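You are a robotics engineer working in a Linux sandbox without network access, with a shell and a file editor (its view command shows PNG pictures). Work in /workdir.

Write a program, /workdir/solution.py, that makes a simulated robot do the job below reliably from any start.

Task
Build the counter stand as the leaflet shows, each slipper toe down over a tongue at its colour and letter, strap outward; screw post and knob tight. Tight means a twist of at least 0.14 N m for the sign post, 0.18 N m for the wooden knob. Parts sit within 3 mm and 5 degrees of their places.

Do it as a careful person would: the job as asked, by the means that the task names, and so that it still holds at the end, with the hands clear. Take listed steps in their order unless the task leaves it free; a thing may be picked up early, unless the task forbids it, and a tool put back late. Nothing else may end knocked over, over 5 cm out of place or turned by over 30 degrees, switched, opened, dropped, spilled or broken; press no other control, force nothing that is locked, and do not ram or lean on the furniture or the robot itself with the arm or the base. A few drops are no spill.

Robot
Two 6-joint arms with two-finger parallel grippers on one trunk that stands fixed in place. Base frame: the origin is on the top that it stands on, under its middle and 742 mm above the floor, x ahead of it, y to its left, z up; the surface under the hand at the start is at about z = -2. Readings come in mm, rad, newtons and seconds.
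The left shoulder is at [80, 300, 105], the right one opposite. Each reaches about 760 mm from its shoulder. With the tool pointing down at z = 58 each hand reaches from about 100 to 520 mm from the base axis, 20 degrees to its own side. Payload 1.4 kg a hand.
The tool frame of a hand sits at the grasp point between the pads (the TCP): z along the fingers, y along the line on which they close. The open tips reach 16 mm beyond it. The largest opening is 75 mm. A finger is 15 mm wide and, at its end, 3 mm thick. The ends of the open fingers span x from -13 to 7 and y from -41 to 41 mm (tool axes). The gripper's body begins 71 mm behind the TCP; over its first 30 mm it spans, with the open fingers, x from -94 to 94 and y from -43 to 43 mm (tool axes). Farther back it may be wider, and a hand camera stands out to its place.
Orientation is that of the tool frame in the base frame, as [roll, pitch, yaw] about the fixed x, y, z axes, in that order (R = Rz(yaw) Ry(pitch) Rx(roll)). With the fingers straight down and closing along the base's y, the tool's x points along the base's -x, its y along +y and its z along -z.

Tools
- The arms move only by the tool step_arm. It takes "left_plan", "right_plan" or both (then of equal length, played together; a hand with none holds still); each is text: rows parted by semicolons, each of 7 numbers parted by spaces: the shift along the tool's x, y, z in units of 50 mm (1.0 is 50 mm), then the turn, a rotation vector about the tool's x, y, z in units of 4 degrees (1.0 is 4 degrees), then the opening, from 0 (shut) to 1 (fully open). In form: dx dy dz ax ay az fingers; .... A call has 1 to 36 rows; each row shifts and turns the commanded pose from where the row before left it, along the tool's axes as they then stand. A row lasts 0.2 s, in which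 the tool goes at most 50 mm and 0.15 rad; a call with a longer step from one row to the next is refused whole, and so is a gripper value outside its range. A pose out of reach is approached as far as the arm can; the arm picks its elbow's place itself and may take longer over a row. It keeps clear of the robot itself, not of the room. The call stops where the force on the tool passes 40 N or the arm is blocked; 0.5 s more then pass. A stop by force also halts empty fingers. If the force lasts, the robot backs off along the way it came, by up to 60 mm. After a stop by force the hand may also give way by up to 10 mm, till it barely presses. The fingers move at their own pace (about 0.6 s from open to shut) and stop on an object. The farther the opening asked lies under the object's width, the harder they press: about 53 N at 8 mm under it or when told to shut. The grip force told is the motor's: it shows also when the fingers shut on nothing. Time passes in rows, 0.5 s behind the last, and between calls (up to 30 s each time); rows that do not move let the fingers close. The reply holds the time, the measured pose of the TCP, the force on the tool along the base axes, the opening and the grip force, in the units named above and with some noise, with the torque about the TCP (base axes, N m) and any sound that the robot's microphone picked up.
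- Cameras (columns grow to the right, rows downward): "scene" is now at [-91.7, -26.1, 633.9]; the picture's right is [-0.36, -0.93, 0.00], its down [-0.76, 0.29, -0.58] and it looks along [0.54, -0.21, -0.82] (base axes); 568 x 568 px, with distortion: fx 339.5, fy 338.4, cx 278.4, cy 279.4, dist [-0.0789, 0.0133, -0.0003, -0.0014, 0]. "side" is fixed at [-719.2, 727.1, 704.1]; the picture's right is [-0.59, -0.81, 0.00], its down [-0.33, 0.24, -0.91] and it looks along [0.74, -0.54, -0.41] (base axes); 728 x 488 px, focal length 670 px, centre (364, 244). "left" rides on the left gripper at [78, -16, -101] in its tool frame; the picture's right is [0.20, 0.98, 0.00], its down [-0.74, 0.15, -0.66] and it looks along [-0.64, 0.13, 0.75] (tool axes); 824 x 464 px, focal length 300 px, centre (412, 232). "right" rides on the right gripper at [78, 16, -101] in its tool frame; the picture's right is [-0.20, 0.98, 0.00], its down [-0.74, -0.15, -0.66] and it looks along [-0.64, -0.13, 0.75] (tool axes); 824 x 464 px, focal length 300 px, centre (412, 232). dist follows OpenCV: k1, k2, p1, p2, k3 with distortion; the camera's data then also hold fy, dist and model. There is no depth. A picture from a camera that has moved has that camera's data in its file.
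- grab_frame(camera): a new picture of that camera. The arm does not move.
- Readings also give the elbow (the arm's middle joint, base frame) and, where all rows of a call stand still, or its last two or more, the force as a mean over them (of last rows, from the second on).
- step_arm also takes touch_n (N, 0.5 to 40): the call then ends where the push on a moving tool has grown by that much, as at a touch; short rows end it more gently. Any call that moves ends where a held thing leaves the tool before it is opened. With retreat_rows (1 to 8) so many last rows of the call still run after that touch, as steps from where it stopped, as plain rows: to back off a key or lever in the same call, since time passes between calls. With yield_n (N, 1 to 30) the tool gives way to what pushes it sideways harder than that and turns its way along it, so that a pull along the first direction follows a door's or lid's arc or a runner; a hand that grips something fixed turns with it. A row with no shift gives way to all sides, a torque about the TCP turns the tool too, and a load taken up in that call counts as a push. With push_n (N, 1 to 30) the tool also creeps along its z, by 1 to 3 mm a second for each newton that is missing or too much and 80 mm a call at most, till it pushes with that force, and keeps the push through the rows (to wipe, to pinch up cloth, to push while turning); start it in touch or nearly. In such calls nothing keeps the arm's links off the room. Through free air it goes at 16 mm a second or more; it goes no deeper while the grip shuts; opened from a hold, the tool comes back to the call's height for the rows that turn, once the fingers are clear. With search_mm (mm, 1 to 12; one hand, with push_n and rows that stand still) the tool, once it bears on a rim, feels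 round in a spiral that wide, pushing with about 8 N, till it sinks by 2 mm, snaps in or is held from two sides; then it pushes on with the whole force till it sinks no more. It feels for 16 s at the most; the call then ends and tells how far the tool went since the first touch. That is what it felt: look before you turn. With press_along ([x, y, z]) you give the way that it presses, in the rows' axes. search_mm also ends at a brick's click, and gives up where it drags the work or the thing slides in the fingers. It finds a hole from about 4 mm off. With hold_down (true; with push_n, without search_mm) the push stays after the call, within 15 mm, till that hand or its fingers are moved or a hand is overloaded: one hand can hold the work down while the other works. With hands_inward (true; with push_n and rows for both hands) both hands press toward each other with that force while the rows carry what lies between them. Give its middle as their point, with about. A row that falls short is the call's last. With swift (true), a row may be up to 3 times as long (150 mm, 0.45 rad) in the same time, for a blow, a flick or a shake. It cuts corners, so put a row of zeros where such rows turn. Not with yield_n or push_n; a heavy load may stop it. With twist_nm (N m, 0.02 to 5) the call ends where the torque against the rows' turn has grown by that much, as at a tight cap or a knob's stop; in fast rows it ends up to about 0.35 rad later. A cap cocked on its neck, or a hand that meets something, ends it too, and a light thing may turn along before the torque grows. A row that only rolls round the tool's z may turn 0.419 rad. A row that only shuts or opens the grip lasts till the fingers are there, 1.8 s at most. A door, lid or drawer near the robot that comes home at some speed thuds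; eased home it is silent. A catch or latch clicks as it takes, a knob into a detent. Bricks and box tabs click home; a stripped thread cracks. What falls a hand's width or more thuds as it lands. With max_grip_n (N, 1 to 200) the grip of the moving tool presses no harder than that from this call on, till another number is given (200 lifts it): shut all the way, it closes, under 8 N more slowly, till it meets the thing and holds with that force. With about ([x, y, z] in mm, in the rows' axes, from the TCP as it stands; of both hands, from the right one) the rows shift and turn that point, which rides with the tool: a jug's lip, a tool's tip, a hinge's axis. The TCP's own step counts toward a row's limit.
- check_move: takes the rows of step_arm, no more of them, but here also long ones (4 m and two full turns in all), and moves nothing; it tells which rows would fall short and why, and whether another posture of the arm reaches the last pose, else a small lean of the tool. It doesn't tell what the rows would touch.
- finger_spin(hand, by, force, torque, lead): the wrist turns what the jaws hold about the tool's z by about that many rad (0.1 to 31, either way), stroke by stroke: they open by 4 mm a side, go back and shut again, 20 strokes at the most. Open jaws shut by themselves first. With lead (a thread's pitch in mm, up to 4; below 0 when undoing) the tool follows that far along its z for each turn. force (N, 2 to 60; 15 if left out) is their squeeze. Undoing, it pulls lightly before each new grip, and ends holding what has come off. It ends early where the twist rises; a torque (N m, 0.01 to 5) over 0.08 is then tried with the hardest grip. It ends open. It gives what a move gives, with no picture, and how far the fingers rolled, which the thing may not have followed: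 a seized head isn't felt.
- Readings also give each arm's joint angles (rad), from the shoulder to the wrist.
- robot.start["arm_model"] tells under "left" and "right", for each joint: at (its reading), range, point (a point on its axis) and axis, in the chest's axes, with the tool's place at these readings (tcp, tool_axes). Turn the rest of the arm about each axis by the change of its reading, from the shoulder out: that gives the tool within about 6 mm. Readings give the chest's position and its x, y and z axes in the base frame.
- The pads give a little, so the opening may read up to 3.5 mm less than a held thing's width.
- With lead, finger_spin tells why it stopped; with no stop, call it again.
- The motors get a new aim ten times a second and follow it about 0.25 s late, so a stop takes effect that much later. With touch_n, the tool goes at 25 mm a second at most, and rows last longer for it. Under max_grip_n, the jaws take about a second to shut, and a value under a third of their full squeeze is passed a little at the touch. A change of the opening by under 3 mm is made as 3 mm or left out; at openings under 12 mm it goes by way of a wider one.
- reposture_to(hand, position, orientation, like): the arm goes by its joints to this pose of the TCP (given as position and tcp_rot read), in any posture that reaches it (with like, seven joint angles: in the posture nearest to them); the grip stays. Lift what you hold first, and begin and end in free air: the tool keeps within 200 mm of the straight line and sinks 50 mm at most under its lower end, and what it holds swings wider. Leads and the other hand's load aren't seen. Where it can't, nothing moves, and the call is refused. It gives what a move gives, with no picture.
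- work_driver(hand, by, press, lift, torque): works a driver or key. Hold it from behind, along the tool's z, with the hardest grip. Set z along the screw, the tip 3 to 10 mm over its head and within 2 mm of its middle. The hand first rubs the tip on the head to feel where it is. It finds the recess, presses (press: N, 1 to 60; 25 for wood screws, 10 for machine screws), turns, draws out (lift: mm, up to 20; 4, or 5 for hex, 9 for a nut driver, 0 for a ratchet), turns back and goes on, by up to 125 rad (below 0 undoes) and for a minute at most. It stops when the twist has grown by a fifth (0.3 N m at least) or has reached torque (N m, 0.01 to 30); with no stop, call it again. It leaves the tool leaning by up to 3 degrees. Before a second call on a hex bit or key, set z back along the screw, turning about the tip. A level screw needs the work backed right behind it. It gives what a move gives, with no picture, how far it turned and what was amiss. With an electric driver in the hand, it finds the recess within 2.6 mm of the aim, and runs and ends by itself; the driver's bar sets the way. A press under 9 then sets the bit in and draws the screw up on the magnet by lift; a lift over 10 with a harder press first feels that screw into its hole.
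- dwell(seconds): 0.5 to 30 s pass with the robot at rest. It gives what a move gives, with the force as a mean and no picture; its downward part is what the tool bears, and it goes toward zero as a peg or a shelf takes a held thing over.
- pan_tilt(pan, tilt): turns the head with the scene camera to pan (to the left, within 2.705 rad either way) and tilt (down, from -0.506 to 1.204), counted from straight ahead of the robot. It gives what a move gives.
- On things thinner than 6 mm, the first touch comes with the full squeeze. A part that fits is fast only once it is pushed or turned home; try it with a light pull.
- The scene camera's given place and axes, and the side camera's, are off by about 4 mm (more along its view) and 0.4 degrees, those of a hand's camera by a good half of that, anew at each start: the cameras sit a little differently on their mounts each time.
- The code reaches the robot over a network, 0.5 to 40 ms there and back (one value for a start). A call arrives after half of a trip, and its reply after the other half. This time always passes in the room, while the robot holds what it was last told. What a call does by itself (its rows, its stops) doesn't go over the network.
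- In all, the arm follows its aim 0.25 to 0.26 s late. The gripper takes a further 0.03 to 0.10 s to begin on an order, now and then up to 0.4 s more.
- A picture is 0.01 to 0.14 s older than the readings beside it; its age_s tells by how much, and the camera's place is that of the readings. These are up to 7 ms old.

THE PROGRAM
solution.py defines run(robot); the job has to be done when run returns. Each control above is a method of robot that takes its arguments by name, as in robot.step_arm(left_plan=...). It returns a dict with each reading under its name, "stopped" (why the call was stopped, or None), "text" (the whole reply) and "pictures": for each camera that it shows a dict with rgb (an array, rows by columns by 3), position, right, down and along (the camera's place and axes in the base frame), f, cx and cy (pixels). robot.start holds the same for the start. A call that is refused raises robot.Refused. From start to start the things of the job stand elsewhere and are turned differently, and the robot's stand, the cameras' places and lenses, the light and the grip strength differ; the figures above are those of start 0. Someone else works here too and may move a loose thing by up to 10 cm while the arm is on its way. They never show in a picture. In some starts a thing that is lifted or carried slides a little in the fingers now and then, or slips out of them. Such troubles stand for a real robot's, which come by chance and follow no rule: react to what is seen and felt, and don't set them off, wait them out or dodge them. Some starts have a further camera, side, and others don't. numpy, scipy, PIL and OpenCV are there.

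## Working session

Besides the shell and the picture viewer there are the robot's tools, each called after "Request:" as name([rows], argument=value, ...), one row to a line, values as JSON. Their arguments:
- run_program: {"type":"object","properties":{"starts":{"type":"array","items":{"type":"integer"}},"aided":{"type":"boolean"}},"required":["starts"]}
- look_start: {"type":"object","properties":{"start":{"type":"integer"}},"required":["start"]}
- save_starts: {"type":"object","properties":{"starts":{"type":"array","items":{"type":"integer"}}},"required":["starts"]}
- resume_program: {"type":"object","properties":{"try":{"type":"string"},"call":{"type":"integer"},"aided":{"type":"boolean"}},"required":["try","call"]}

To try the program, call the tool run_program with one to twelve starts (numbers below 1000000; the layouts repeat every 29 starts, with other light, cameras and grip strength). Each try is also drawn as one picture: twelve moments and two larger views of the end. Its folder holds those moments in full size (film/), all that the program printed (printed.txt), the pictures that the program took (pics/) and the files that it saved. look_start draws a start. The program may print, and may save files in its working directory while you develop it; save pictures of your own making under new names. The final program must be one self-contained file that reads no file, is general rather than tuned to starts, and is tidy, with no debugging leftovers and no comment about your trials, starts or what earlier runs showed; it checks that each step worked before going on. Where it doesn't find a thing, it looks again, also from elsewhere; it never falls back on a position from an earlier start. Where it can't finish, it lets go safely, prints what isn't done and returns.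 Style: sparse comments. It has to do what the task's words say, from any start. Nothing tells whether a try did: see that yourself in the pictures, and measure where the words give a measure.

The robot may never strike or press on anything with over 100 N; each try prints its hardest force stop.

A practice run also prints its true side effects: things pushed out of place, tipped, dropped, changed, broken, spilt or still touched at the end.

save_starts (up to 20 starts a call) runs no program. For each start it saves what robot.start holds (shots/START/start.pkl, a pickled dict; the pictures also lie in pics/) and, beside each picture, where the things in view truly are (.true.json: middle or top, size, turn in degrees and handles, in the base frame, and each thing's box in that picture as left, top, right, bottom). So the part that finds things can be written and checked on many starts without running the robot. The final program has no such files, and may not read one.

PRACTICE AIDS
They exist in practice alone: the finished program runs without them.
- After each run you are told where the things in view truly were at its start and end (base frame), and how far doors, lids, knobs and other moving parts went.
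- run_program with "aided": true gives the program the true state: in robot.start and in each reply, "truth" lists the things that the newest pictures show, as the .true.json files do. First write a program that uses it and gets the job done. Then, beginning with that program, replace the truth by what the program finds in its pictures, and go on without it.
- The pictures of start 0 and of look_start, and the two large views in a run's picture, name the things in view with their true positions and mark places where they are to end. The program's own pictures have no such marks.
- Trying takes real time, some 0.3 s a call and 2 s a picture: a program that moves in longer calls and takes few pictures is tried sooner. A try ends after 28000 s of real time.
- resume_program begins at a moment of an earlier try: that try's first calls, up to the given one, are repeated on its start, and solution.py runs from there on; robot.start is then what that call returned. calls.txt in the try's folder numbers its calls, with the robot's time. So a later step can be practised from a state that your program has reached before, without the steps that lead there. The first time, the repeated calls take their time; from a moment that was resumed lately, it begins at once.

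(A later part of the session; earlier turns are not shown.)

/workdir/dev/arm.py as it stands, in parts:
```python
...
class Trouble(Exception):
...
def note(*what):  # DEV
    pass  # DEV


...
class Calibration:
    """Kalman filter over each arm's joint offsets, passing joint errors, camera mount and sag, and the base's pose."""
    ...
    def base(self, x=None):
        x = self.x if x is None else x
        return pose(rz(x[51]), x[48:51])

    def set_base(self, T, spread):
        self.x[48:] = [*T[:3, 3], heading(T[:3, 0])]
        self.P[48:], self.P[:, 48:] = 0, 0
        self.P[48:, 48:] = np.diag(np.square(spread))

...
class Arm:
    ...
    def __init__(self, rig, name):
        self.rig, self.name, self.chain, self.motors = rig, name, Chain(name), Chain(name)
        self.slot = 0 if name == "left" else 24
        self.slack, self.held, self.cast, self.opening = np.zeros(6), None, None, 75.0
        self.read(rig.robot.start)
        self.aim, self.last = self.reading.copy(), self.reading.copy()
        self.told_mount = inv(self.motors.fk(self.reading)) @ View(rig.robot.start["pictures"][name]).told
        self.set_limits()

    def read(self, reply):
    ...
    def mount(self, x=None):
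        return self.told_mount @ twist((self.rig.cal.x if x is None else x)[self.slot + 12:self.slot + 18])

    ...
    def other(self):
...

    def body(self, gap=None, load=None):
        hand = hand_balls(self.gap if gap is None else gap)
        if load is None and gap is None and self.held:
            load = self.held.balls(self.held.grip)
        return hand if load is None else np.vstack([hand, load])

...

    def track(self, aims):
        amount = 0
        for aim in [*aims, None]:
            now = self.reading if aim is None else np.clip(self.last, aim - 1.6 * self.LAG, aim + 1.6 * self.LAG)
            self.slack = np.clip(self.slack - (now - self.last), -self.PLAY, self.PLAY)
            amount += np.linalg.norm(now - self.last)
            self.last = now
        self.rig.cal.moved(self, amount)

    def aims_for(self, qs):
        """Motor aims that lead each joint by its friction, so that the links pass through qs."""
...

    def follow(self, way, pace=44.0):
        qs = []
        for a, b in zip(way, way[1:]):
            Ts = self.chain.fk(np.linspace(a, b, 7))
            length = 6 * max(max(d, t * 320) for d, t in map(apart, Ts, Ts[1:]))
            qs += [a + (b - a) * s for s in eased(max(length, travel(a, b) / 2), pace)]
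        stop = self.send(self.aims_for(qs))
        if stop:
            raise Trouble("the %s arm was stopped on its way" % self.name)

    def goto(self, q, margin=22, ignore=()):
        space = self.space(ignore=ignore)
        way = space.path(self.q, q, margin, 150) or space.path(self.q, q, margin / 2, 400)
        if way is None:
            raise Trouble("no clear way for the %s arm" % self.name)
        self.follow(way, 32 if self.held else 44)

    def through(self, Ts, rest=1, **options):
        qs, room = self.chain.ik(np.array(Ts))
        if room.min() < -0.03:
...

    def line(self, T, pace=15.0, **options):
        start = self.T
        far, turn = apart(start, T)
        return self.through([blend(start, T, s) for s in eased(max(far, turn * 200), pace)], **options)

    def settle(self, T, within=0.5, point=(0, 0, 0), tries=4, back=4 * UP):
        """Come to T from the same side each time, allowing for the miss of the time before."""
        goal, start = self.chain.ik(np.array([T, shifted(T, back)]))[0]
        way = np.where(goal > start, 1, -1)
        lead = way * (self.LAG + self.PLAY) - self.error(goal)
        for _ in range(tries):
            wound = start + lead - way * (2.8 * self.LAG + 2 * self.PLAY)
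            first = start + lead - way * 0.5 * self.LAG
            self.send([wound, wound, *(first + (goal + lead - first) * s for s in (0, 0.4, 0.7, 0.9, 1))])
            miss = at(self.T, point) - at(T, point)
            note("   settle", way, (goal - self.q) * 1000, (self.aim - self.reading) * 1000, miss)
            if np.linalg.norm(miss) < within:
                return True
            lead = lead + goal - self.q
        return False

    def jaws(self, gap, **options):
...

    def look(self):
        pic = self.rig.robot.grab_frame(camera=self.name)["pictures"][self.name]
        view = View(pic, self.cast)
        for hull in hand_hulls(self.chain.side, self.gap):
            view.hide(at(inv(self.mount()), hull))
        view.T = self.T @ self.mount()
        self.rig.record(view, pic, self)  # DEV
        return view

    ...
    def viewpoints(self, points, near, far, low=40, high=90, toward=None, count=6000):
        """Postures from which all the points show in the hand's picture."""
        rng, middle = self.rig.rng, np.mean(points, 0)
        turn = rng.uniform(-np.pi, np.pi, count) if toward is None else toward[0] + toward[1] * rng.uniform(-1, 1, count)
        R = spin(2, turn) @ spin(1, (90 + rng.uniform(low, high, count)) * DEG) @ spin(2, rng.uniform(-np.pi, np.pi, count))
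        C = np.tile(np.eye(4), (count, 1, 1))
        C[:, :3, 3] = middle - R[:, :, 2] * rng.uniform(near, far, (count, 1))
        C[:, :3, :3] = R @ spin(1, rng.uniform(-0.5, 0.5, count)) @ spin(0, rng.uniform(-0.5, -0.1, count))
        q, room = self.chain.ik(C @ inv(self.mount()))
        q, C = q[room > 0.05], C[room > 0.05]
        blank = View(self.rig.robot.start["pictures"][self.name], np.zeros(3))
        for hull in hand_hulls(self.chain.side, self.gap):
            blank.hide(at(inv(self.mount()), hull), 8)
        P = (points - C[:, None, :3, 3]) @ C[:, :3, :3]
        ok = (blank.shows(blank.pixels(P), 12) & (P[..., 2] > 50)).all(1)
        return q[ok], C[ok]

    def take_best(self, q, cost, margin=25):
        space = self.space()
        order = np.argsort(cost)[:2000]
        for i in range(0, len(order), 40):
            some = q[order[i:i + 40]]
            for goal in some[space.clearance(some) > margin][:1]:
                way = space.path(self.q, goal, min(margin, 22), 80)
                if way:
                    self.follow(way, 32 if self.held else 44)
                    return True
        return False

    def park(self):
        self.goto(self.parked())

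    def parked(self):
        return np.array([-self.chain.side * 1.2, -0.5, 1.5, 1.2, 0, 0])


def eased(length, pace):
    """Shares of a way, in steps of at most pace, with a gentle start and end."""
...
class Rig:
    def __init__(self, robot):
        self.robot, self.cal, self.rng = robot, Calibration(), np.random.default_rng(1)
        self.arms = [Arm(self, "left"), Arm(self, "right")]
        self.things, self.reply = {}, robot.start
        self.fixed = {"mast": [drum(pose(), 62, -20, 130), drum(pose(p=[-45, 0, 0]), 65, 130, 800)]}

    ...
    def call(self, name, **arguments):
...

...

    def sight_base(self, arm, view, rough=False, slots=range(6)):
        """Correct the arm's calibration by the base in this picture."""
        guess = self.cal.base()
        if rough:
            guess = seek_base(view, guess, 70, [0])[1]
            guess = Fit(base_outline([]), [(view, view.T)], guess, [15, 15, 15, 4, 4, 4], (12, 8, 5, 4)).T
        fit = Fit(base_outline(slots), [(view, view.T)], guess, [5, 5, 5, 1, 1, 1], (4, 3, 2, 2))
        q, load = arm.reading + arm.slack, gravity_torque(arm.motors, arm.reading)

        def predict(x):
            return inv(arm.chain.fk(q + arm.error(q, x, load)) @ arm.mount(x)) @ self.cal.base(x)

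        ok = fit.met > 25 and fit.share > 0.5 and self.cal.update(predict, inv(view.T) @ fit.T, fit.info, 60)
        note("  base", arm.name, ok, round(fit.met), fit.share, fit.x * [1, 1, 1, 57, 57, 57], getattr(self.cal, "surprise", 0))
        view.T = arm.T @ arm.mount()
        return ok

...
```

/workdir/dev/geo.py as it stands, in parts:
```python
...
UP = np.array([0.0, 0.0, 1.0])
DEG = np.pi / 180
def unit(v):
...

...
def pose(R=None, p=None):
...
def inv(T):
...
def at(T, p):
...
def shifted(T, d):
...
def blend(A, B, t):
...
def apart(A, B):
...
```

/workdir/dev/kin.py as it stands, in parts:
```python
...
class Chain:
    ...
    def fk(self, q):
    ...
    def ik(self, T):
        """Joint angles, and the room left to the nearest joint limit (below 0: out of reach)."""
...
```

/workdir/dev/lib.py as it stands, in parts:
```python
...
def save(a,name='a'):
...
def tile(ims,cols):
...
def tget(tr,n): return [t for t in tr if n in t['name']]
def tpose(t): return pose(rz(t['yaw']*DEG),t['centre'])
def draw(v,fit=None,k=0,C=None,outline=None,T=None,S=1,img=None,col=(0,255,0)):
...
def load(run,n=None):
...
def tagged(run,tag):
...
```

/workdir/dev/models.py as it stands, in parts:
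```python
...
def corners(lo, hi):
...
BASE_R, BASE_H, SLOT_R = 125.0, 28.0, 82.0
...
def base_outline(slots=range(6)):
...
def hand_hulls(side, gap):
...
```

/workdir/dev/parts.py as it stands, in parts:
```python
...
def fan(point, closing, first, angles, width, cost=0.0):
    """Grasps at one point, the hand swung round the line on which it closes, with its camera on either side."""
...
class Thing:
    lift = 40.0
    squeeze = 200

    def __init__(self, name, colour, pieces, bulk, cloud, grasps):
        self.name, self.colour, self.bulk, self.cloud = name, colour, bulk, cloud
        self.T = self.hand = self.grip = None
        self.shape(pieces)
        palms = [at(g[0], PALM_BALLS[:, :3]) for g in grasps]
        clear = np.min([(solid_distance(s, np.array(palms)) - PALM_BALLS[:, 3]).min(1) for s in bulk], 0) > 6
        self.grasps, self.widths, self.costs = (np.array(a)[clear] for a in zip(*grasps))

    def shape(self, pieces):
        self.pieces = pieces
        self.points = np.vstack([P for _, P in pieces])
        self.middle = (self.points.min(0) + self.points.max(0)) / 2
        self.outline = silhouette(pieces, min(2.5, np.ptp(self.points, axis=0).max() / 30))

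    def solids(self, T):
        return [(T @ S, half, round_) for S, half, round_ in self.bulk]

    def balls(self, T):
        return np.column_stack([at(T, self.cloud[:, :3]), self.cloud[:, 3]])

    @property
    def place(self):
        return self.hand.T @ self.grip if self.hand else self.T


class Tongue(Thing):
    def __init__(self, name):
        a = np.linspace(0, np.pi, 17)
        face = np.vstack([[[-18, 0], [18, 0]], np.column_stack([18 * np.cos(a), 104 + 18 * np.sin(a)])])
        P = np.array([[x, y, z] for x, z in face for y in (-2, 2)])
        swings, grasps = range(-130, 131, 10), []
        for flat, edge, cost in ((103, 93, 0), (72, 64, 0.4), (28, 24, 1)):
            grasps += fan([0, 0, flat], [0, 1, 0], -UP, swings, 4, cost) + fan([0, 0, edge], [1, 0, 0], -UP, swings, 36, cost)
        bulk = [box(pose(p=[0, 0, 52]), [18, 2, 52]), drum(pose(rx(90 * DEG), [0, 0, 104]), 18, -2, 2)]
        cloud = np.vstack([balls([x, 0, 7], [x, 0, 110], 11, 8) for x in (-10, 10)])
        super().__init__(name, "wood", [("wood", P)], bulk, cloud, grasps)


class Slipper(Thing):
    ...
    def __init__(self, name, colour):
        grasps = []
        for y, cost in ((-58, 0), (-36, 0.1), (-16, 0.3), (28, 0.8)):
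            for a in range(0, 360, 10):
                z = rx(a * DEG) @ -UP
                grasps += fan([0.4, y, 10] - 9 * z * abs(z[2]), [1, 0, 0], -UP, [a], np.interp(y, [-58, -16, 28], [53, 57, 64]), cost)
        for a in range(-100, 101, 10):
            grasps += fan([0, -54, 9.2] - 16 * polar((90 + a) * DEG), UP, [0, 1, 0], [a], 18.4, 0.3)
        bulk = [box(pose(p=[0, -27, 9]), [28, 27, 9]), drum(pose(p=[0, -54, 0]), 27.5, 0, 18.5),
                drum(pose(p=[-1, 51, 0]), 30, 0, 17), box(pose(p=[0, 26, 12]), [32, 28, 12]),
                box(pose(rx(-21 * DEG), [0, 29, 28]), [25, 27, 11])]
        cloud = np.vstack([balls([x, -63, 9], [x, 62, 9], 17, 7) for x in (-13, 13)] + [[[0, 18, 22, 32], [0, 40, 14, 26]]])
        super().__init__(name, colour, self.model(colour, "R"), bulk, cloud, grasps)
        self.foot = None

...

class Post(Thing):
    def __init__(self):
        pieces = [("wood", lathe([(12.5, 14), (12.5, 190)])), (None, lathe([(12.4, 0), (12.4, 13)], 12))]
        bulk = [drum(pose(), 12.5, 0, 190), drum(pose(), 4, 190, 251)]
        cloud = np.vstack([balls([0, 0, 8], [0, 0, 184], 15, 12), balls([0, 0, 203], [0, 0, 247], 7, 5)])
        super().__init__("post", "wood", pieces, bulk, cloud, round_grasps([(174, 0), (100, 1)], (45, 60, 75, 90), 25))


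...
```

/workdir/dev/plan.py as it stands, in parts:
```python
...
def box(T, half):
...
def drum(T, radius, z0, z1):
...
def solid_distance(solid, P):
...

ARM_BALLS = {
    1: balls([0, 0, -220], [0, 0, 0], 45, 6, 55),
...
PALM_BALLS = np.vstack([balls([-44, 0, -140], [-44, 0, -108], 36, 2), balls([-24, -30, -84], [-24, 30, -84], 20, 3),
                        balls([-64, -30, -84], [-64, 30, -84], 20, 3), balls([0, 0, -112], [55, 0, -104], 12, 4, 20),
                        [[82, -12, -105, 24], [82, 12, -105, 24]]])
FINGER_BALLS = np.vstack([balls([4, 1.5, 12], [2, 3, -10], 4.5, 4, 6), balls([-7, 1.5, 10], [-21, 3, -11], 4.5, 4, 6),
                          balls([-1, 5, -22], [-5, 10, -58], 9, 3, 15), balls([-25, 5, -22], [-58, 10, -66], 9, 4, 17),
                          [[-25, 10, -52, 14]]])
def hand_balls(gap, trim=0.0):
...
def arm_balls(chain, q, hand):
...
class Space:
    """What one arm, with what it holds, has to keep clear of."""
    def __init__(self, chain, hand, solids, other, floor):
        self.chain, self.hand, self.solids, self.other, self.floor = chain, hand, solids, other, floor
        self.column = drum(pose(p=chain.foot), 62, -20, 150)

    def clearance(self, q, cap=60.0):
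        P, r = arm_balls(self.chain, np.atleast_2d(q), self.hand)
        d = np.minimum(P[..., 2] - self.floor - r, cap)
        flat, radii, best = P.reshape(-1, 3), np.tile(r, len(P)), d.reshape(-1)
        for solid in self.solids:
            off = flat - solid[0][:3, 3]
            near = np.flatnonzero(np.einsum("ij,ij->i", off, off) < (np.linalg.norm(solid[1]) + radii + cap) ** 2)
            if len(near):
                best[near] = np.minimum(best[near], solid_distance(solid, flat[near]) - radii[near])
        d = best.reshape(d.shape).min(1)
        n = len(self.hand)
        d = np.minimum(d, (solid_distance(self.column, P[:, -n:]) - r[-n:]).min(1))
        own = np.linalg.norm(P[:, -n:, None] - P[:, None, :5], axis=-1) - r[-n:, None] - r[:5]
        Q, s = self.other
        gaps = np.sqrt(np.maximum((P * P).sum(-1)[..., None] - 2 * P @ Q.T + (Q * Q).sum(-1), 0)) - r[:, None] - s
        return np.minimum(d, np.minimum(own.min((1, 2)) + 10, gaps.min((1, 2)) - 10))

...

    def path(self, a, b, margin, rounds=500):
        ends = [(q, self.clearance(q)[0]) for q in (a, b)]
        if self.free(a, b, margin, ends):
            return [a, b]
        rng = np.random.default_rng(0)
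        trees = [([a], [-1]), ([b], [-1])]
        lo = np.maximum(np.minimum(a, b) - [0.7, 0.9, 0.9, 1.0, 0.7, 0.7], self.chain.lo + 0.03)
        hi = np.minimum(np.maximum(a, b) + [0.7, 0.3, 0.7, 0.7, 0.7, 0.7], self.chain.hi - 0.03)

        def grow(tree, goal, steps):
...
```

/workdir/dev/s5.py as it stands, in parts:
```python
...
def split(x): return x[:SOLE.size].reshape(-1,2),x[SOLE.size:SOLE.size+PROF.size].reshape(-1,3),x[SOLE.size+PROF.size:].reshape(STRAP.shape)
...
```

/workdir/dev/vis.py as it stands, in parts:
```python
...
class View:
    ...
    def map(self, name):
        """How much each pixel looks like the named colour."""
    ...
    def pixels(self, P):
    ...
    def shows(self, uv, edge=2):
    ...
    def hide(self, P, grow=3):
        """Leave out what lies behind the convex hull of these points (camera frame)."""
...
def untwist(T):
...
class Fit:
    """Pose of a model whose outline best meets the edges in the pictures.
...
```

```bash
cd /workdir/dev
python3 - <<'E'
s=open('plan.py').read()
a=s.index('    def clearance('); b=s.index('    def path(')
s=s[:a]+'''    def gaps(self, q, cap=60.0):
        """For each posture, each ball's distance to the nearest thing, followed by its height over the table."""
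        P, r = arm_balls(self.chain, np.atleast_2d(q), self.hand)
        d = np.full(P.shape[:2], float(cap))
        flat, radii, best = P.reshape(-1, 3), np.tile(r, len(P)), d.reshape(-1)
        lo, hi = (flat - radii[:, None]).min(0) - cap, (flat + radii[:, None]).max(0) + cap
        for k in np.flatnonzero(((self.middles + self.sizes > lo) & (self.middles - self.sizes < hi)).all(1)):
            off = flat - self.middles[k]
            near = np.flatnonzero(np.einsum("ij,ij->i", off, off) < (self.sizes[k] + radii + cap) ** 2)
            if len(near):
                best[near] = np.minimum(best[near], solid_distance(self.solids[k], flat[near]) - radii[near])
        n = len(self.hand)
        own = (np.linalg.norm(P[:, -n:, None] - P[:, None, :5], axis=-1) - r[:5]).min(2)
        d[:, -n:] = np.minimum(d[:, -n:], np.minimum(own, solid_distance(self.column, P[:, -n:])) - r[-n:])
        if self.other is not None:
            d = np.minimum(d, ball_gaps(P, r, *self.other).min(2) - 6)
        return np.hstack([d, P[..., 2] - self.floor - r])

    def clearance(self, q, cap=60.0):
        return self.gaps(q, cap).min(1)

    def free(self, a, b, margin, ends):
        q = np.linspace(a, b, int(travel(a, b) / 9) + 2)
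        need = np.repeat([margin, 2.5 * margin], len(ends[0][1]) // 2)
        for end, has in ends:
            need = np.minimum(need, has - 1 + 0.12 * travel(q, end)[:, None])
        return all((self.gaps(q[k::4], margin + 1) >= need[k::4]).all() for k in range(min(4, len(q))))

'''+s[b:]
s=s.replace("ends = [(q, self.clearance(q)[0]) for q in (a, b)]","ends = [(q, self.gaps(q)[0]) for q in (a, b)]")
s=s.replace('''        self.column = drum(pose(p=chain.foot), 62, -20, 150)
''','''        self.column = drum(pose(p=chain.foot), 70, -20, 150)
        self.middles = np.array([s[0][:3, 3] for s in solids])
        self.sizes = np.array([[np.linalg.norm(s[1])] for s in solids])
''')
s=s.replace('''ARM_BALLS = {''','''def ball_gaps(P, r, Q, s):
    return np.sqrt(np.maximum((P * P).sum(-1)[..., None] - 2 * P @ Q.T + (Q * Q).sum(-1), 0)) - r[:, None] - s


def ray_entry(solid, eye, D, grow):
    """Share of each ray eye + t D at which it enters the solid, or infinity."""
    T, half, round_ = solid
    o, d, half = (eye - T[:3, 3]) @ T[:3, :3], D @ T[:3, :3] + 1e-9, half + grow
    ends = np.sort([(-half - o) / d, (half - o) / d], 0)
    first, last = ends[0].max(1), ends[1].min(1)
    if round_:
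        a, b = (d[:, :2] ** 2).sum(1), d[:, :2] @ o[:2]
        root = np.sqrt(np.maximum(b * b - a * (o[:2] @ o[:2] - half[0] ** 2), 0))
        first, last = np.maximum(first, (-b - root) / a), np.minimum(last, (root - b) / a)
    return np.where((first < last) & (last > 0), first, np.inf)


ARM_BALLS = {''')
open('plan.py','w').write(s)

s=open('arm.py').read()
a=s.index('    def body('); b=s.index('    def track(')
s=s[:a]+'''    def body(self):
        hand = hand_balls(self.gap)
        return np.vstack([hand, self.held.balls(self.held.grip)]) if self.held else hand

    def balls(self, q=None):
        P, r = arm_balls(self.chain, self.q if q is None else q, self.body())
        return P.reshape(-1, 3), np.resize(r, P.size // 3)

    def space(self, hand=None, ignore=(), alone=False):
        solids = [s for name, group in self.rig.solids().items() if name not in ignore for s in group]
        return Space(self.chain, self.body() if hand is None else hand, solids, None if alone else self.other.balls(),
                     self.rig.floor)

    def rows(self, aims):
        Ts = self.motors.fk(np.vstack([self.aim, aims]))
        rows = [np.r_[untwist(inv(a) @ b) / [50, 50, 50, 4 * DEG, 4 * DEG, 4 * DEG], self.opening / 75]
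                for a, b in zip(Ts, Ts[1:])]
        return {self.name + "_plan": ";".join(" ".join("%.6f" % v for v in row) for row in rows)}

    def allowed(self, aims):
        aims = np.clip(aims, self.motors.lo, self.motors.hi)[::-1][::len(aims) // 36 + 1][::-1]
        text = self.rig.robot.check_move(**self.rows(aims))["text"]
        note("check", text[:300])
        return "short by" not in text

    def send(self, aims, rest=1, **options):
        """Play motor aims as rows; tells why the arm stopped, if it did."""
        aims = np.clip(np.reshape(aims, (-1, 6)), self.motors.lo, self.motors.hi)
        steps, last = [], self.aim
        for aim in aims:
            far, turn = apart(*self.motors.fk(np.array([last, aim])))
            steps += list(np.linspace(last, aim, int(max(far / 46, turn / 0.14)) + 2)[1:])
            last = aim
        steps += [last] * rest
        for i in range(0, len(steps), 36):
            part = np.array(steps[i:i + 36])
            reply = self.rig.call("step_arm", **self.rows(part), **options)
            stop = reply["stopped"] or ("out of reach" if "out of reach" in reply["text"] else None)
            self.aim = part[-1]
            if "commanded pose is now the measured" in reply["text"]:
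                self.aim = self.reading.copy()
            elif stop:
                self.anchor()
            self.track(part[:0] if stop else part)
            if stop:
                note(self.name, stop)
                return stop
        return None

    def anchor(self):
        """Command the pose where the arm stands, since rows count from the commanded pose."""
        self.aim = np.clip(self.reading, self.motors.lo, self.motors.hi)
        T = self.motors.fk(self.aim)
        try:
            self.rig.call("reposture_to", hand=self.name, position=T[:3, 3].tolist(),
                          orientation=Rot.from_matrix(T[:3, :3]).as_euler("xyz").tolist(),
                          like=list(self.rig.reply[self.name + "_joint angles"]))
        except self.rig.robot.Refused as refusal:
            note("anchor refused", refusal)

'''+s[b:]
s=s.replace('''        stop = self.send(self.aims_for(qs))
        if stop:
            raise Trouble("the %s arm was stopped on its way" % self.name)

    def goto(self, q, margin=22, ignore=()):
        space = self.space(ignore=ignore)
        way = space.path(self.q, q, margin, 150) or space.path(self.q, q, margin / 2, 400)
        if way is None:
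            raise Trouble("no clear way for the %s arm" % self.name)
        self.follow(way, 32 if self.held else 44)
''','''        aims = self.aims_for(qs)
        if not self.allowed(aims):
            return False
        if self.send(aims):
            raise Trouble("the %s arm was stopped on its way" % self.name)
        return True

    def goto(self, q):
        space = self.space()
        for margin, rounds in ((24, 100), (14, 200), (7, 400)):
            way = space.path(self.q, q, margin, rounds)
            if way and self.follow(way):
                return
        raise Trouble("no clear way for the %s arm" % self.name)
''')
s=s.replace('''    def follow(self, way, pace=44.0):
        qs = []''','''    def follow(self, way):
        qs, pace = [], 34 if self.held else 44''')
s=s.replace('''                if way:
                    self.follow(way, 32 if self.held else 44)
                    return True''','''                if way and self.follow(way):
                    return True''')
s=s.replace("lead = lead + goal - self.q","lead = lead + (goal - self.q) * (1 if k == 0 else 0.6)").replace("for _ in range(tries):\n            wound","for k in range(tries):\n            wound")
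s=s.replace('''        view.T = self.T @ self.mount()
        self.rig.record''','''        view.T, view.arm = self.T @ self.mount(), self
        view.balls = arm_balls(self.other.chain, self.other.q, hand_balls(self.other.gap))
        self.rig.record''')
s=s.replace('''    def park(self):
        self.goto(self.parked())
''','''    def park(self):
        if travel(self.q, self.parked()) > 30:
            self.goto(self.parked())
''')
s=s.replace('''    def take_best(self, q, cost, margin=25):
        space = self.space()
''','''    def take_best(self, q, cost, margin=25, avoid=None):
        space, room = self.space(), self.space()
        room.other = avoid or room.other
''').replace("for goal in some[space.clearance(some) > margin][:1]:","for goal in some[room.clearance(some) > margin][:1]:")
s=s.replace('''        fit = Fit(base_outline(slots), [(view, view.T)], guess, [5, 5, 5, 1, 1, 1], (4, 3, 2, 2))''','''        outline = self.screened(base_outline(self.free_slots), guess, [view], "base", None)
        fit = Fit(outline, [(view, view.T)], guess, [5, 5, 5, 1, 1, 1], (4, 3, 2, 2))''').replace("rough=False, slots=range(6)):","rough=False):")
s=s.replace("self.things, self.reply = {}, robot.start","self.things, self.reply, self.free_slots = {}, robot.start, list(range(6))")
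s=s.replace('''    def sight_base(''','''    def visible(self, eye, P, balls, name, colour=None):
        """Which points are neither behind something else nor in front of something of the same colour."""
        D = P - eye
        ok = np.ones(len(P), bool)
        groups = [(t.name, t.colour, t.solids(t.place)) for t in self.things.values() if t.T is not None]
        for owner, shade, solids in groups + [("base", None, self.solids()["base"])]:
            alike = colour is not None and (shade == colour or {shade, colour} == {"wood", "orange"})
            for solid in solids * (owner != name):
                ok &= ray_entry(solid, eye, D, 1.0 if shade else -1.0) > (9 if alike else 1)
        C, r = balls[0] - eye, balls[1] + 1
        t = np.clip(D @ C.T / (D * D).sum(1)[:, None], 0, 1)
        return ok & ((C * C).sum(1) - 2 * t * (D @ C.T) + t * t * (D * D).sum(1)[:, None] > r * r).all(1)

    def screened(self, outline, T, views, name, colour):
        def seen(eye):
            view = min(views, key=lambda v: np.linalg.norm(v.T[:3, 3] - at(T, eye)))
            groups = outline(eye)
            ok = self.visible(view.T[:3, 3], at(T, np.vstack([g[1] for g in groups])), view.balls, name, colour)
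            parts = np.split(ok, np.cumsum([len(g[1]) for g in groups]))
            return [(g[0], *(a[k] for a in g[1:])) for g, k in zip(groups, parts) if k.any()]
        return seen

    def fit(self, thing, views, guess, spread, reaches=(6, 4, 3, 2), pivot=None):
        outline = self.screened(thing.outline, guess, views, thing.name, thing.colour)
        return Fit(outline, [(v, v.T) for v in views], guess, spread, reaches, pivot)

    def sight_base(''')
open('arm.py','w').write(s)

s=open('parts.py').read()
s=s.replace('''        bulk = [box(pose(p=[0, -27, 9])''','''        for a in range(-60, 61, 10):
            grasps += fan([17 * np.sin(a * DEG), 31.5, 33 - 4 * np.sin(a * DEG) ** 2], [0, 1, 0], -UP, [a], 51, 1.5)
        bulk = [box(pose(p=[0, -27, 9])''')
s=s.replace('''        palms = [at(g[0], PALM_BALLS[:, :3]) for g in grasps]
        clear = np.min([(solid_distance(s, np.array(palms)) - PALM_BALLS[:, 3]).min(1) for s in bulk], 0) > 6
        self.grasps, self.widths, self.costs = (np.array(a)[clear] for a in zip(*grasps))
''','''        if grasps:
            hands = np.array([np.column_stack([at(G, hand_balls(w + 18)[:, :3]), hand_balls(w, 7)[:, 3]]) for G, w, _ in grasps])
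            clear = np.min([(solid_distance(s, hands[..., :3]) - hands[..., 3]).min(1) for s in bulk], 0) > 7
            self.grasps, self.widths, self.costs = (np.array(a)[clear] for a in zip(*grasps))
''')
s=s.replace('''    lift = 40.0
''','''    lift = 16.0
''').replace('''class Tongue(Thing):
''','''class Tongue(Thing):
    lift = 28.0

''').replace('''class Post(Thing):
''','''class Post(Thing):
    lift = 26.0

''')
s+='''

def rack():
    return Thing("rack", "wood", [("wood", corners([-30, -120, 0], [30, 120, 22]))], [box(pose(p=[0, 0, 11]), [30, 120, 11])],
                 None, None)
'''
open('parts.py','w').write(s)
E
cat > carry.py <<'E'
# Taking a part, passing it from hand to hand where the grip does not suit its place, and watching it.

class Goal:
    """A pose for a part, reached straight down from rise above it."""

    def __init__(self, T, rise, cost=0.0):
        self.T, self.rise, self.cost = T, rise, cost


def opening(width):
    return min(width + (12 if width < 10 else 16), 75)


def backed(W, way, far):
    """Tool poses drawn back along the fingers (way 0), straight up (1), or between the two."""
    d = way * UP - (1 - way) * W[..., :3, 2]
    out = W.copy()
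    out[..., :3, 3] += far * d / (np.linalg.norm(d, axis=-1, keepdims=True) + 1e-9)
    return out


def price(arm, thing, W, widths, rise):
    """Cost of each tool pose for taking or leaving the thing there, and the best way to back off."""
    best, ways = np.full(len(W), np.inf), np.zeros(len(W))
    for way in (0, 0.5, 1):
        q, room = arm.chain.ik(np.stack([W, backed(W, 1, rise / 2), backed(W, 1, rise), backed(W, way, 36)], 1))
        room, clear = room.min(1), np.zeros(len(W))
        todo = (room > 0.01) & np.isinf(best) & (way == 0 or thing.name != "post")
        for width in np.unique(widths[todo]):
            i = np.flatnonzero(todo & (widths == width))
            space = arm.space(hand_balls(min(width + 10, 75), 7), [thing.name], True)
            gaps = space.gaps(q[i].reshape(-1, 6), 25).reshape(len(i), 4, 2, -1)
            gaps[:, :, 1, -2 * len(FINGER_BALLS):] = 8 + 8 * (gaps[:, :, 1, -2 * len(FINGER_BALLS):] - 8)
            clear[i] = gaps.min((1, 2, 3))
        ok = todo & (clear > 8)
        best[ok], ways[ok] = 0.12 / (room[ok] + 0.03) + 5 / (clear[ok] - 5.5) + 0.3 * way, way
    return best, ways


class Carrier:
    HANDOVER = 3.0

    def __init__(self, rig):
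        self.rig = rig

    def place_costs(self, arm, thing, G, widths, goals):
        W = np.concatenate([goal.T @ G for goal in goals])
        rise = np.repeat([goal.rise for goal in goals], len(G))[:, None]
        cost, ways = price(arm, thing, W, np.tile(widths, len(goals)), rise)
        return cost.reshape(len(goals), -1) + [[goal.cost] for goal in goals], ways.reshape(len(goals), -1)

    def sharing(self, thing, G, width):
        """Cost of each of the thing's grasps for a second hand, while one holds it by G."""
        if not hasattr(thing, "hands"):
            hands = [np.vstack([hand_balls(opening(w)), PALM_BALLS - [0, 0, 40, 0]]) for w in thing.widths]
            thing.hands = np.array([at(g, h[:, :3]) for g, h in zip(thing.grasps, hands)]), hands[0][:, 3]
        first = hand_balls(opening(width))
        facing = thing.grasps[:, :3, 2] @ G[:3, 2]
        cost, i = np.full(len(facing), np.inf), np.flatnonzero(facing < 0.5)
        clear = ball_gaps(thing.hands[0][i], thing.hands[1], at(G, first[:, :3]), first[:, 3]).min((1, 2), initial=40)
        cost[i] = np.where(clear > 9, 8 / np.maximum(clear - 5, 1) + np.maximum(facing[i], 0) * 3, np.inf)
        return cost + self.HANDOVER

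    def values(self, thing, goals, depth):
        """For each arm and grasp, the cost of getting the thing to a goal with at most depth handovers."""
        values = [self.place_costs(arm, thing, thing.grasps, thing.widths, goals)[0].min(0) + thing.costs for arm in self.rig.arms]
        if depth and not hasattr(type(thing), "pairs"):
            type(thing).pairs = np.array([self.sharing(thing, G, w) for G, w in zip(thing.grasps, thing.widths)])
        for _ in range(depth):
            values = [np.minimum(values[k], (thing.pairs + values[1 - k]).min(1) + thing.costs) for k in (0, 1)]
        return values

    def bring(self, thing, goals):
        """Get the thing into a hand that can set it at one of the goals; gives that goal and the way to back off."""
        for _ in range(7):
            if not thing.hand:
                self.take(thing, goals)
                continue
            cost, ways = self.place_costs(thing.hand, thing, inv(thing.grip)[None], np.array([thing.width]), goals)
            k = int(cost.argmin())
            note("bring", thing.name, thing.hand.name, cost.min())
            if cost.min() < 6 or not self.hand_over(thing, goals, cost.min()):
                if np.isinf(cost.min()):
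                    break
                return goals[k], ways[k, 0]
        raise Trouble("no way to bring the %s to its place" % thing.name)

    def take(self, thing, goals):
        rig = self.rig
        picks = [price(arm, thing, thing.T @ thing.grasps, thing.widths, thing.lift) for arm in rig.arms]
        for depth in (0, 2):
            total = np.array([cost for cost, _ in picks]) + self.values(thing, goals, depth)
            if total.min() < 7:
                break
        k, g = np.unravel_index(total.argmin(), total.shape)
        if np.isinf(total[k, g]):
            raise Trouble("neither hand can take the %s" % thing.name)
        arm, G, width, way = rig.arms[k], thing.grasps[g], thing.widths[g], picks[k][1][g]
        note("TAKE", thing.name, arm.name, "grasp", g, G[:3, 3], G[:3, 2], width, "cost", picks[k][0][g], total[k, g], way)
        arm.opening = opening(width)
        arm.gap = max(arm.gap, arm.opening)
        self.approach(arm, thing.T @ G, way)
        planned = thing.T
        if not rig.confirm(thing, arm.look()):
            return
        W = thing.T @ G
        if apart(W, planned @ G)[0] > 12 or np.isinf(price(arm, thing, W[None], np.array([width]), thing.lift)[0][0]):
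            return
        if self.close_on(arm, W, way, width, thing):
            self.attach(thing, arm, width, thing.T)
            if arm.line(shifted(arm.T, thing.lift * thing.rising()), 9):
                raise Trouble("the %s did not come free" % thing.name)

    def approach(self, arm, W, way):
        poses = np.array([backed(W, way, far) for far in (60, 48, 36)])
        q, room = arm.chain.ik(poses)
        if ball_gaps(*arm.balls(np.vstack([q, arm.chain.ik(W)[0]])), *arm.other.balls()).min() < 50 and not arm.other.held:
            arm.other.park()
        self.travel(arm, q[np.argmax(np.where(room > 0, arm.space().clearance(q, 14), -99))])

    def travel(self, arm, q):
        if not arm.other.held and not arm.space().path(arm.q, q, 20, 25):
            arm.other.park()
        arm.goto(q)

    def close_on(self, arm, W, way, width, thing):
        start = arm.T
        stop = arm.trace([backed(W, way, 30), backed(W, way, 1.5)], 10)
        miss = at(inv(W), arm.T[:3, 3])
        if not stop and (abs(miss[1]) > 1 or np.linalg.norm(miss) > 2):
            stop = arm.line(W, 2)
        if not stop:
            arm.jaws(0, max_grip_n=thing.squeeze)
        note("closed", arm.gap, width, arm.squeeze, miss, untwist(inv(W) @ arm.T) * [1, 1, 1, 57, 57, 57])
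        if not stop and max(width - 6, 0.35 * width) < arm.gap < width + 5:
            return True
        arm.jaws(opening(width))
        arm.line(start)
        return False

    def attach(self, thing, arm, width, T):
        thing.hand, thing.width, thing.grip, arm.held = arm, width, inv(arm.T) @ T, thing

    def release(self, thing, way, gap=None):
        arm = thing.hand
        thing.T, thing.hand, arm.held = thing.place, None, None
        arm.jaws(gap or min(thing.width + 10, 75))
        self.withdraw(arm, way)

    def withdraw(self, arm, way):
        poses = np.array([backed(arm.T, way, far) for far in (36, 48, 60, 25, 12)])
        q, room = arm.chain.ik(poses)
        arm.line(poses[np.argmax(np.where(room > -0.01, arm.space().clearance(q, 12), room - 99))], 12)

    def meetings(self, thing, G):
        """Postures in which the hand that has the thing offers it so that the other can take it by G, best first."""
        giver, taker, rng, n = thing.hand, thing.hand.other, self.rig.rng, 12000
        T = np.tile(np.eye(4), (n, 1, 1))
        T[:, :3, :3] = Rot.random(n, rng).as_matrix()
        T[:, :3, 3] = rng.uniform([170, -130, 110], [480, 130, 380], (n, 3)) - T[:, :3, :3] @ thing.middle
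        back = pose(p=[0, 0, -55])
        (qa, ra), (qb, rb) = (arm.chain.ik(np.stack([T @ g, T @ g @ back], 1)) for arm, g in ((giver, inv(thing.grip)), (taker, G)))
        room = np.minimum(ra.min(1), rb.min(1))
        cost = 0.25 / np.maximum(room, 0.01) + travel(qa[:, 0], giver.q) / 900 + T[:, 2, 3] / 300
        found = []
        spaces = [giver.space(alone=True), taker.space(hand_balls(75), alone=True)]
        for i in [i for i in np.argsort(cost)[:120] if room[i] > 0.08]:
            if min(space.clearance(q[i], 31).min() for space, q in zip(spaces, (qa, qb))) > 30:
                both = [arm_balls(arm.chain, q[i, 0], PALM_BALLS[:2]) for arm, q in ((giver, qa), (taker, qb))]
                if ball_gaps(*both[0], *both[1]).min() > 25:
                    found.append((cost[i], qa[i, 0]))
                    break
        return found

    def hand_over(self, thing, goals, limit):
        rig, giver, taker = self.rig, thing.hand, thing.hand.other
        total = self.sharing(thing, inv(thing.grip), thing.width) + self.values(thing, goals, 1)[rig.arms.index(taker)]
        best = (limit + 1, None, None)
        for g in np.argsort(total)[:40]:
            if total[g] + 1.5 < best[0]:
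                best = min([best] + [(total[g] + cost, g, q) for cost, q in self.meetings(thing, thing.grasps[g])], key=lambda b: b[0])
        _, g, q = best
        if g is None:
            return False
        G, width = thing.grasps[g], thing.widths[g]
        note("PASS", thing.name, "to", taker.name, g, G[:3, 3], G[:3, 2], width, total[g], best[0])
        if ball_gaps(*giver.balls(q), *taker.balls()).min() < 40:
            taker.park()
        self.travel(giver, q)
        taker.opening = opening(width + 4)
        taker.gap = max(taker.gap, taker.opening)
        taker.goto(taker.chain.ik(backed(thing.place @ G, 0, 55))[0])
        views = [giver.look(), taker.look()]
        rig.in_hand(thing, views)
        T = rig.fit(thing, views[1:], thing.place, [1, 1, 1, 0.1, 0.1, 0.1]).T
        if np.isinf(self.sharing(thing, inv(thing.grip), thing.width - 8)[g]) or taker.chain.ik(T @ G)[1] < 0:
            return True
        if self.close_on(taker, T @ G, 0, width, thing):
            giver.held = None
            giver.jaws(opening(thing.width))
            self.attach(thing, taker, width, T)
            giver.line(backed(giver.T, 0, 55), 14)
            rig.in_hand(thing, [taker.look(), giver.look()])
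        return True

    def watch(self, arm, points, names, postures, facing=None):
        """Bring the idle hand's camera to where it sees the points from another side than the working hand's does."""
        rig, watcher, middle = self.rig, arm.other, np.mean(points, 0)
        own, avoid = unit(middle - (arm.T @ arm.mount())[:3, 3]), arm.balls(np.array(postures))
        q, C = watcher.viewpoints(points, 150, 420, 5, 65, count=12000)
        q, eyes = np.vstack([watcher.q, q[:600]]), np.vstack([(watcher.T @ watcher.mount())[:3, 3], C[:600, :3, 3]])
        far = np.linalg.norm(middle - eyes, axis=1)
        rays = (middle - eyes) / far[:, None]
        cost = far / 150 + 2.5 * (rays @ own) ** 2 + travel(q, watcher.q) / 1500
        if facing is not None:
            cost += 3 * np.maximum(0.4 - np.abs(rays @ facing), 0)
        cost[0] += -0.8 if watcher.frames(points) else 99
        body = arm_balls(arm.chain, arm.q, hand_balls(arm.gap))
        order = np.argsort(cost)[:150]
        q, cost = q[order], cost[order] + [5 * (1 - rig.visible(eye, points, body, names).mean()) for eye in eyes[order]]
        if order[cost.argmin()] == 0 and ball_gaps(*watcher.balls(), *avoid).min() > 25:
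            return True
        return watcher.take_best(q[order != 0], cost[order != 0], 30, avoid)
E
python3 - <<'E'
s=open('/workdir/dev/arm.py').read()
s=s.replace('''    def line(self, T, pace=15.0, **options):
        start = self.T
        far, turn = apart(start, T)
        return self.through([blend(start, T, s) for s in eased(max(far, turn * 200), pace)], **options)
''','''    def line(self, T, pace=15.0, **options):
        return self.trace([T], pace, **options)

    def trace(self, Ts, pace, **options):
        Ts = [self.T, *Ts]
        marks = np.cumsum([0] + [max(far, turn * 200, 1e-3) for far, turn in map(apart, Ts, Ts[1:])])
        where = np.interp(eased(marks[-1], pace) * marks[-1], marks, np.arange(len(Ts))) - 1e-9
        return self.through([blend(Ts[int(s)], Ts[int(s) + 1], s % 1) for s in where], **options)
''')
s=s.replace('''        blank = View(self.rig.robot.start["pictures"][self.name], np.zeros(3))
        for hull in hand_hulls(self.chain.side, self.gap):
            blank.hide(at(inv(self.mount()), hull), 8)
        P = (points - C[:, None, :3, 3]) @ C[:, :3, :3]
        ok = (blank.shows(blank.pixels(P), 12) & (P[..., 2] > 50)).all(1)
        return q[ok], C[ok]
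''','''        ok = self.frames(points, C)
        return q[ok], C[ok]

    def frames(self, points, C=None):
        C = self.T @ self.mount() if C is None else C
        self.blank.hidden[:] = False
        for hull in hand_hulls(self.chain.side, self.gap):
            self.blank.hide(at(inv(self.mount()), hull), 8)
        P = (points - C[..., None, :3, 3]) @ C[..., :3, :3]
        return (self.blank.shows(self.blank.pixels(P), 12) & (P[..., 2] > 50)).all(-1)
''')
s=s.replace('''        self.told_mount = inv(self.motors.fk(self.reading)) @ View(rig.robot.start["pictures"][name]).told
''','''        self.blank = View(rig.robot.start["pictures"][name])
        self.told_mount = inv(self.motors.fk(self.reading)) @ self.blank.told
''')
s=s.replace("def visible(self, eye, P, balls, name, colour=None):","def visible(self, eye, P, balls, names, colour=None):").replace("solids * (owner != name)","solids * (owner not in names)").replace("view.balls, name, colour)","view.balls, [name], colour)")
s=s.replace('''groups + [("base", None, self.solids()["base"])]''','''groups + [("base", None, [drum(self.cal.base(), BASE_R, -BASE_H, 0)])]''')
s=s.replace('''    def sight_base(''','''    def confirm(self, thing, view):
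        fit = self.fit(thing, [view], thing.T, thing.spread, (16, 10, 6, 4, 2))
        note("confirm", thing.name, fit.shown, fit.share, fit.x * [1, 1, 1, 57, 57, 57], fit.doubt)
        if fit.share > 0.5:
            thing.T = fit.T
            return True
        self.find(thing)
        return False

    def in_hand(self, thing, views):
        pivot = inv(thing.grip)
        fit = self.fit(thing, views, thing.place, [3, 1.5, 3, 2, 4, 2], (14, 9, 6, 4, 3, 2), pivot)
        note("in hand", thing.name, fit.shown, fit.share, fit.x * [1, 1, 1, 57, 57, 57], fit.doubt)
        if fit.share < 0.4:
            raise Trouble("the %s is not in the hand as expected" % thing.name)
        thing.grip = inv(thing.hand.T) @ fit.T

    def sight_base(''')
open('/workdir/dev/arm.py','w').write(s)
s=open('/workdir/dev/parts.py').read()
s=s.replace('''    squeeze = 200
''','''    squeeze = 200
    spread = [5, 5, 0.8, 0.1, 0.1, 5]
''').replace('''    @property
    def place(self):''','''    def rising(self):
        return self.T[:3, 2] if self.T[2, 2] > 0.99 else UP

    @property
    def place(self):''').replace('''    lift = 28.0
''','''    lift = 28.0
    spread = [2, 2, 0.8, 0.5, 0.5, 1]
''')
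open('/workdir/dev/parts.py','w').write(s)
E
cat > s8.py <<'E'
from lib import *
V=[load(f) for f in tagged('007','tongue')]
class R(Rig):
    def __init__(s,B): s.cal=Calibration(); s.cal.set_base(B,[1]*4); s.things={}; s.fixed={}; s.free_slots=list(range(6))
if __name__=='__main__':
  rig=R(V[0].d['base']); tr=load('007',40).d['truth']
  E=rig.cal.base()@inv(shifted(tpose(tget(tr,'base')[0]),[0,0,8])); print(E)
  for v in V: v.balls=(np.array([[0,0,9999.]]),np.array([1.]))
  for i,t in enumerate(tget(tr,'tongue')):
    o=rig.things['t%d'%i]=Tongue('t%d'%i); o.T=E@shifted(tpose(t),[0,0,-61])
  r=rig.things['rack']=rack(); r.T=pose(o.T[:3,:3],np.mean([rig.things['t%d'%i].T[:3,3] for i in range(6)],0)-5*UP)
  for it in range(2):
   for o in rig.things.values():
    t0=time.time(); f=rig.fit(o,V,o.T,[3,3,1,3,2,2],(10,6,4,3,2)); o.T=f.T
    if it: print(o.name,f.shown,round(f.share,2),untwist(inv(r.T)@o.T)*[1,1,1,57,57,57],f.doubt,round(time.time()-t0,2))
  ims=[]
  for v in V:
    im=None
    for o in rig.things.values(): im=draw(v,outline=rig.screened(o.outline,o.T,[v],o.name,o.colour),T=o.T,img=im)
    ims.append(im)
  save(tile(ims,2))
E
python3 s8.py
```

```text
[[ 1.    0.    0.   -1.39]
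 [-0.    1.    0.    3.22]
 [ 0.    0.    1.   -3.44]
 [ 0.    0.    0.    1.  ]]
t0 150 0.68 [ -3.35 -99.43   4.71  -3.9    0.88   1.28] [0.45 0.36 0.26 0.23 0.29 0.3 ] 0.05
t1 154 0.63 [ -2.86 -58.57   4.89   2.71  -0.03   1.04] [0.46 0.27 0.26 0.2  0.34 0.34] 0.05
t2 291 0.53 [ -0.04 -18.88   4.33   2.4   -1.04  -1.87] [0.45 0.23 0.19 0.15 0.28 0.27] 0.05
t3 298 0.62 [-0.78 19.78  5.17 -3.71 -0.84 -1.53] [0.34 0.21 0.18 0.13 0.22 0.33] 0.05
t4 212 0.76 [ 8.15 62.29  5.4  -2.43 -5.66  0.34] [1.46 0.3  0.25 0.2  0.82 0.3 ] 0.05
t5 228 0.6 [  3.09 101.86   4.27   3.17  -2.86   1.16] [0.58 0.35 0.23 0.25 0.35 0.3 ] 0.05
rack 559 0.81 [0. 0. 0. 0. 0. 0.] [0.09 0.16 0.1  0.1  0.23 0.06] 0.08
```

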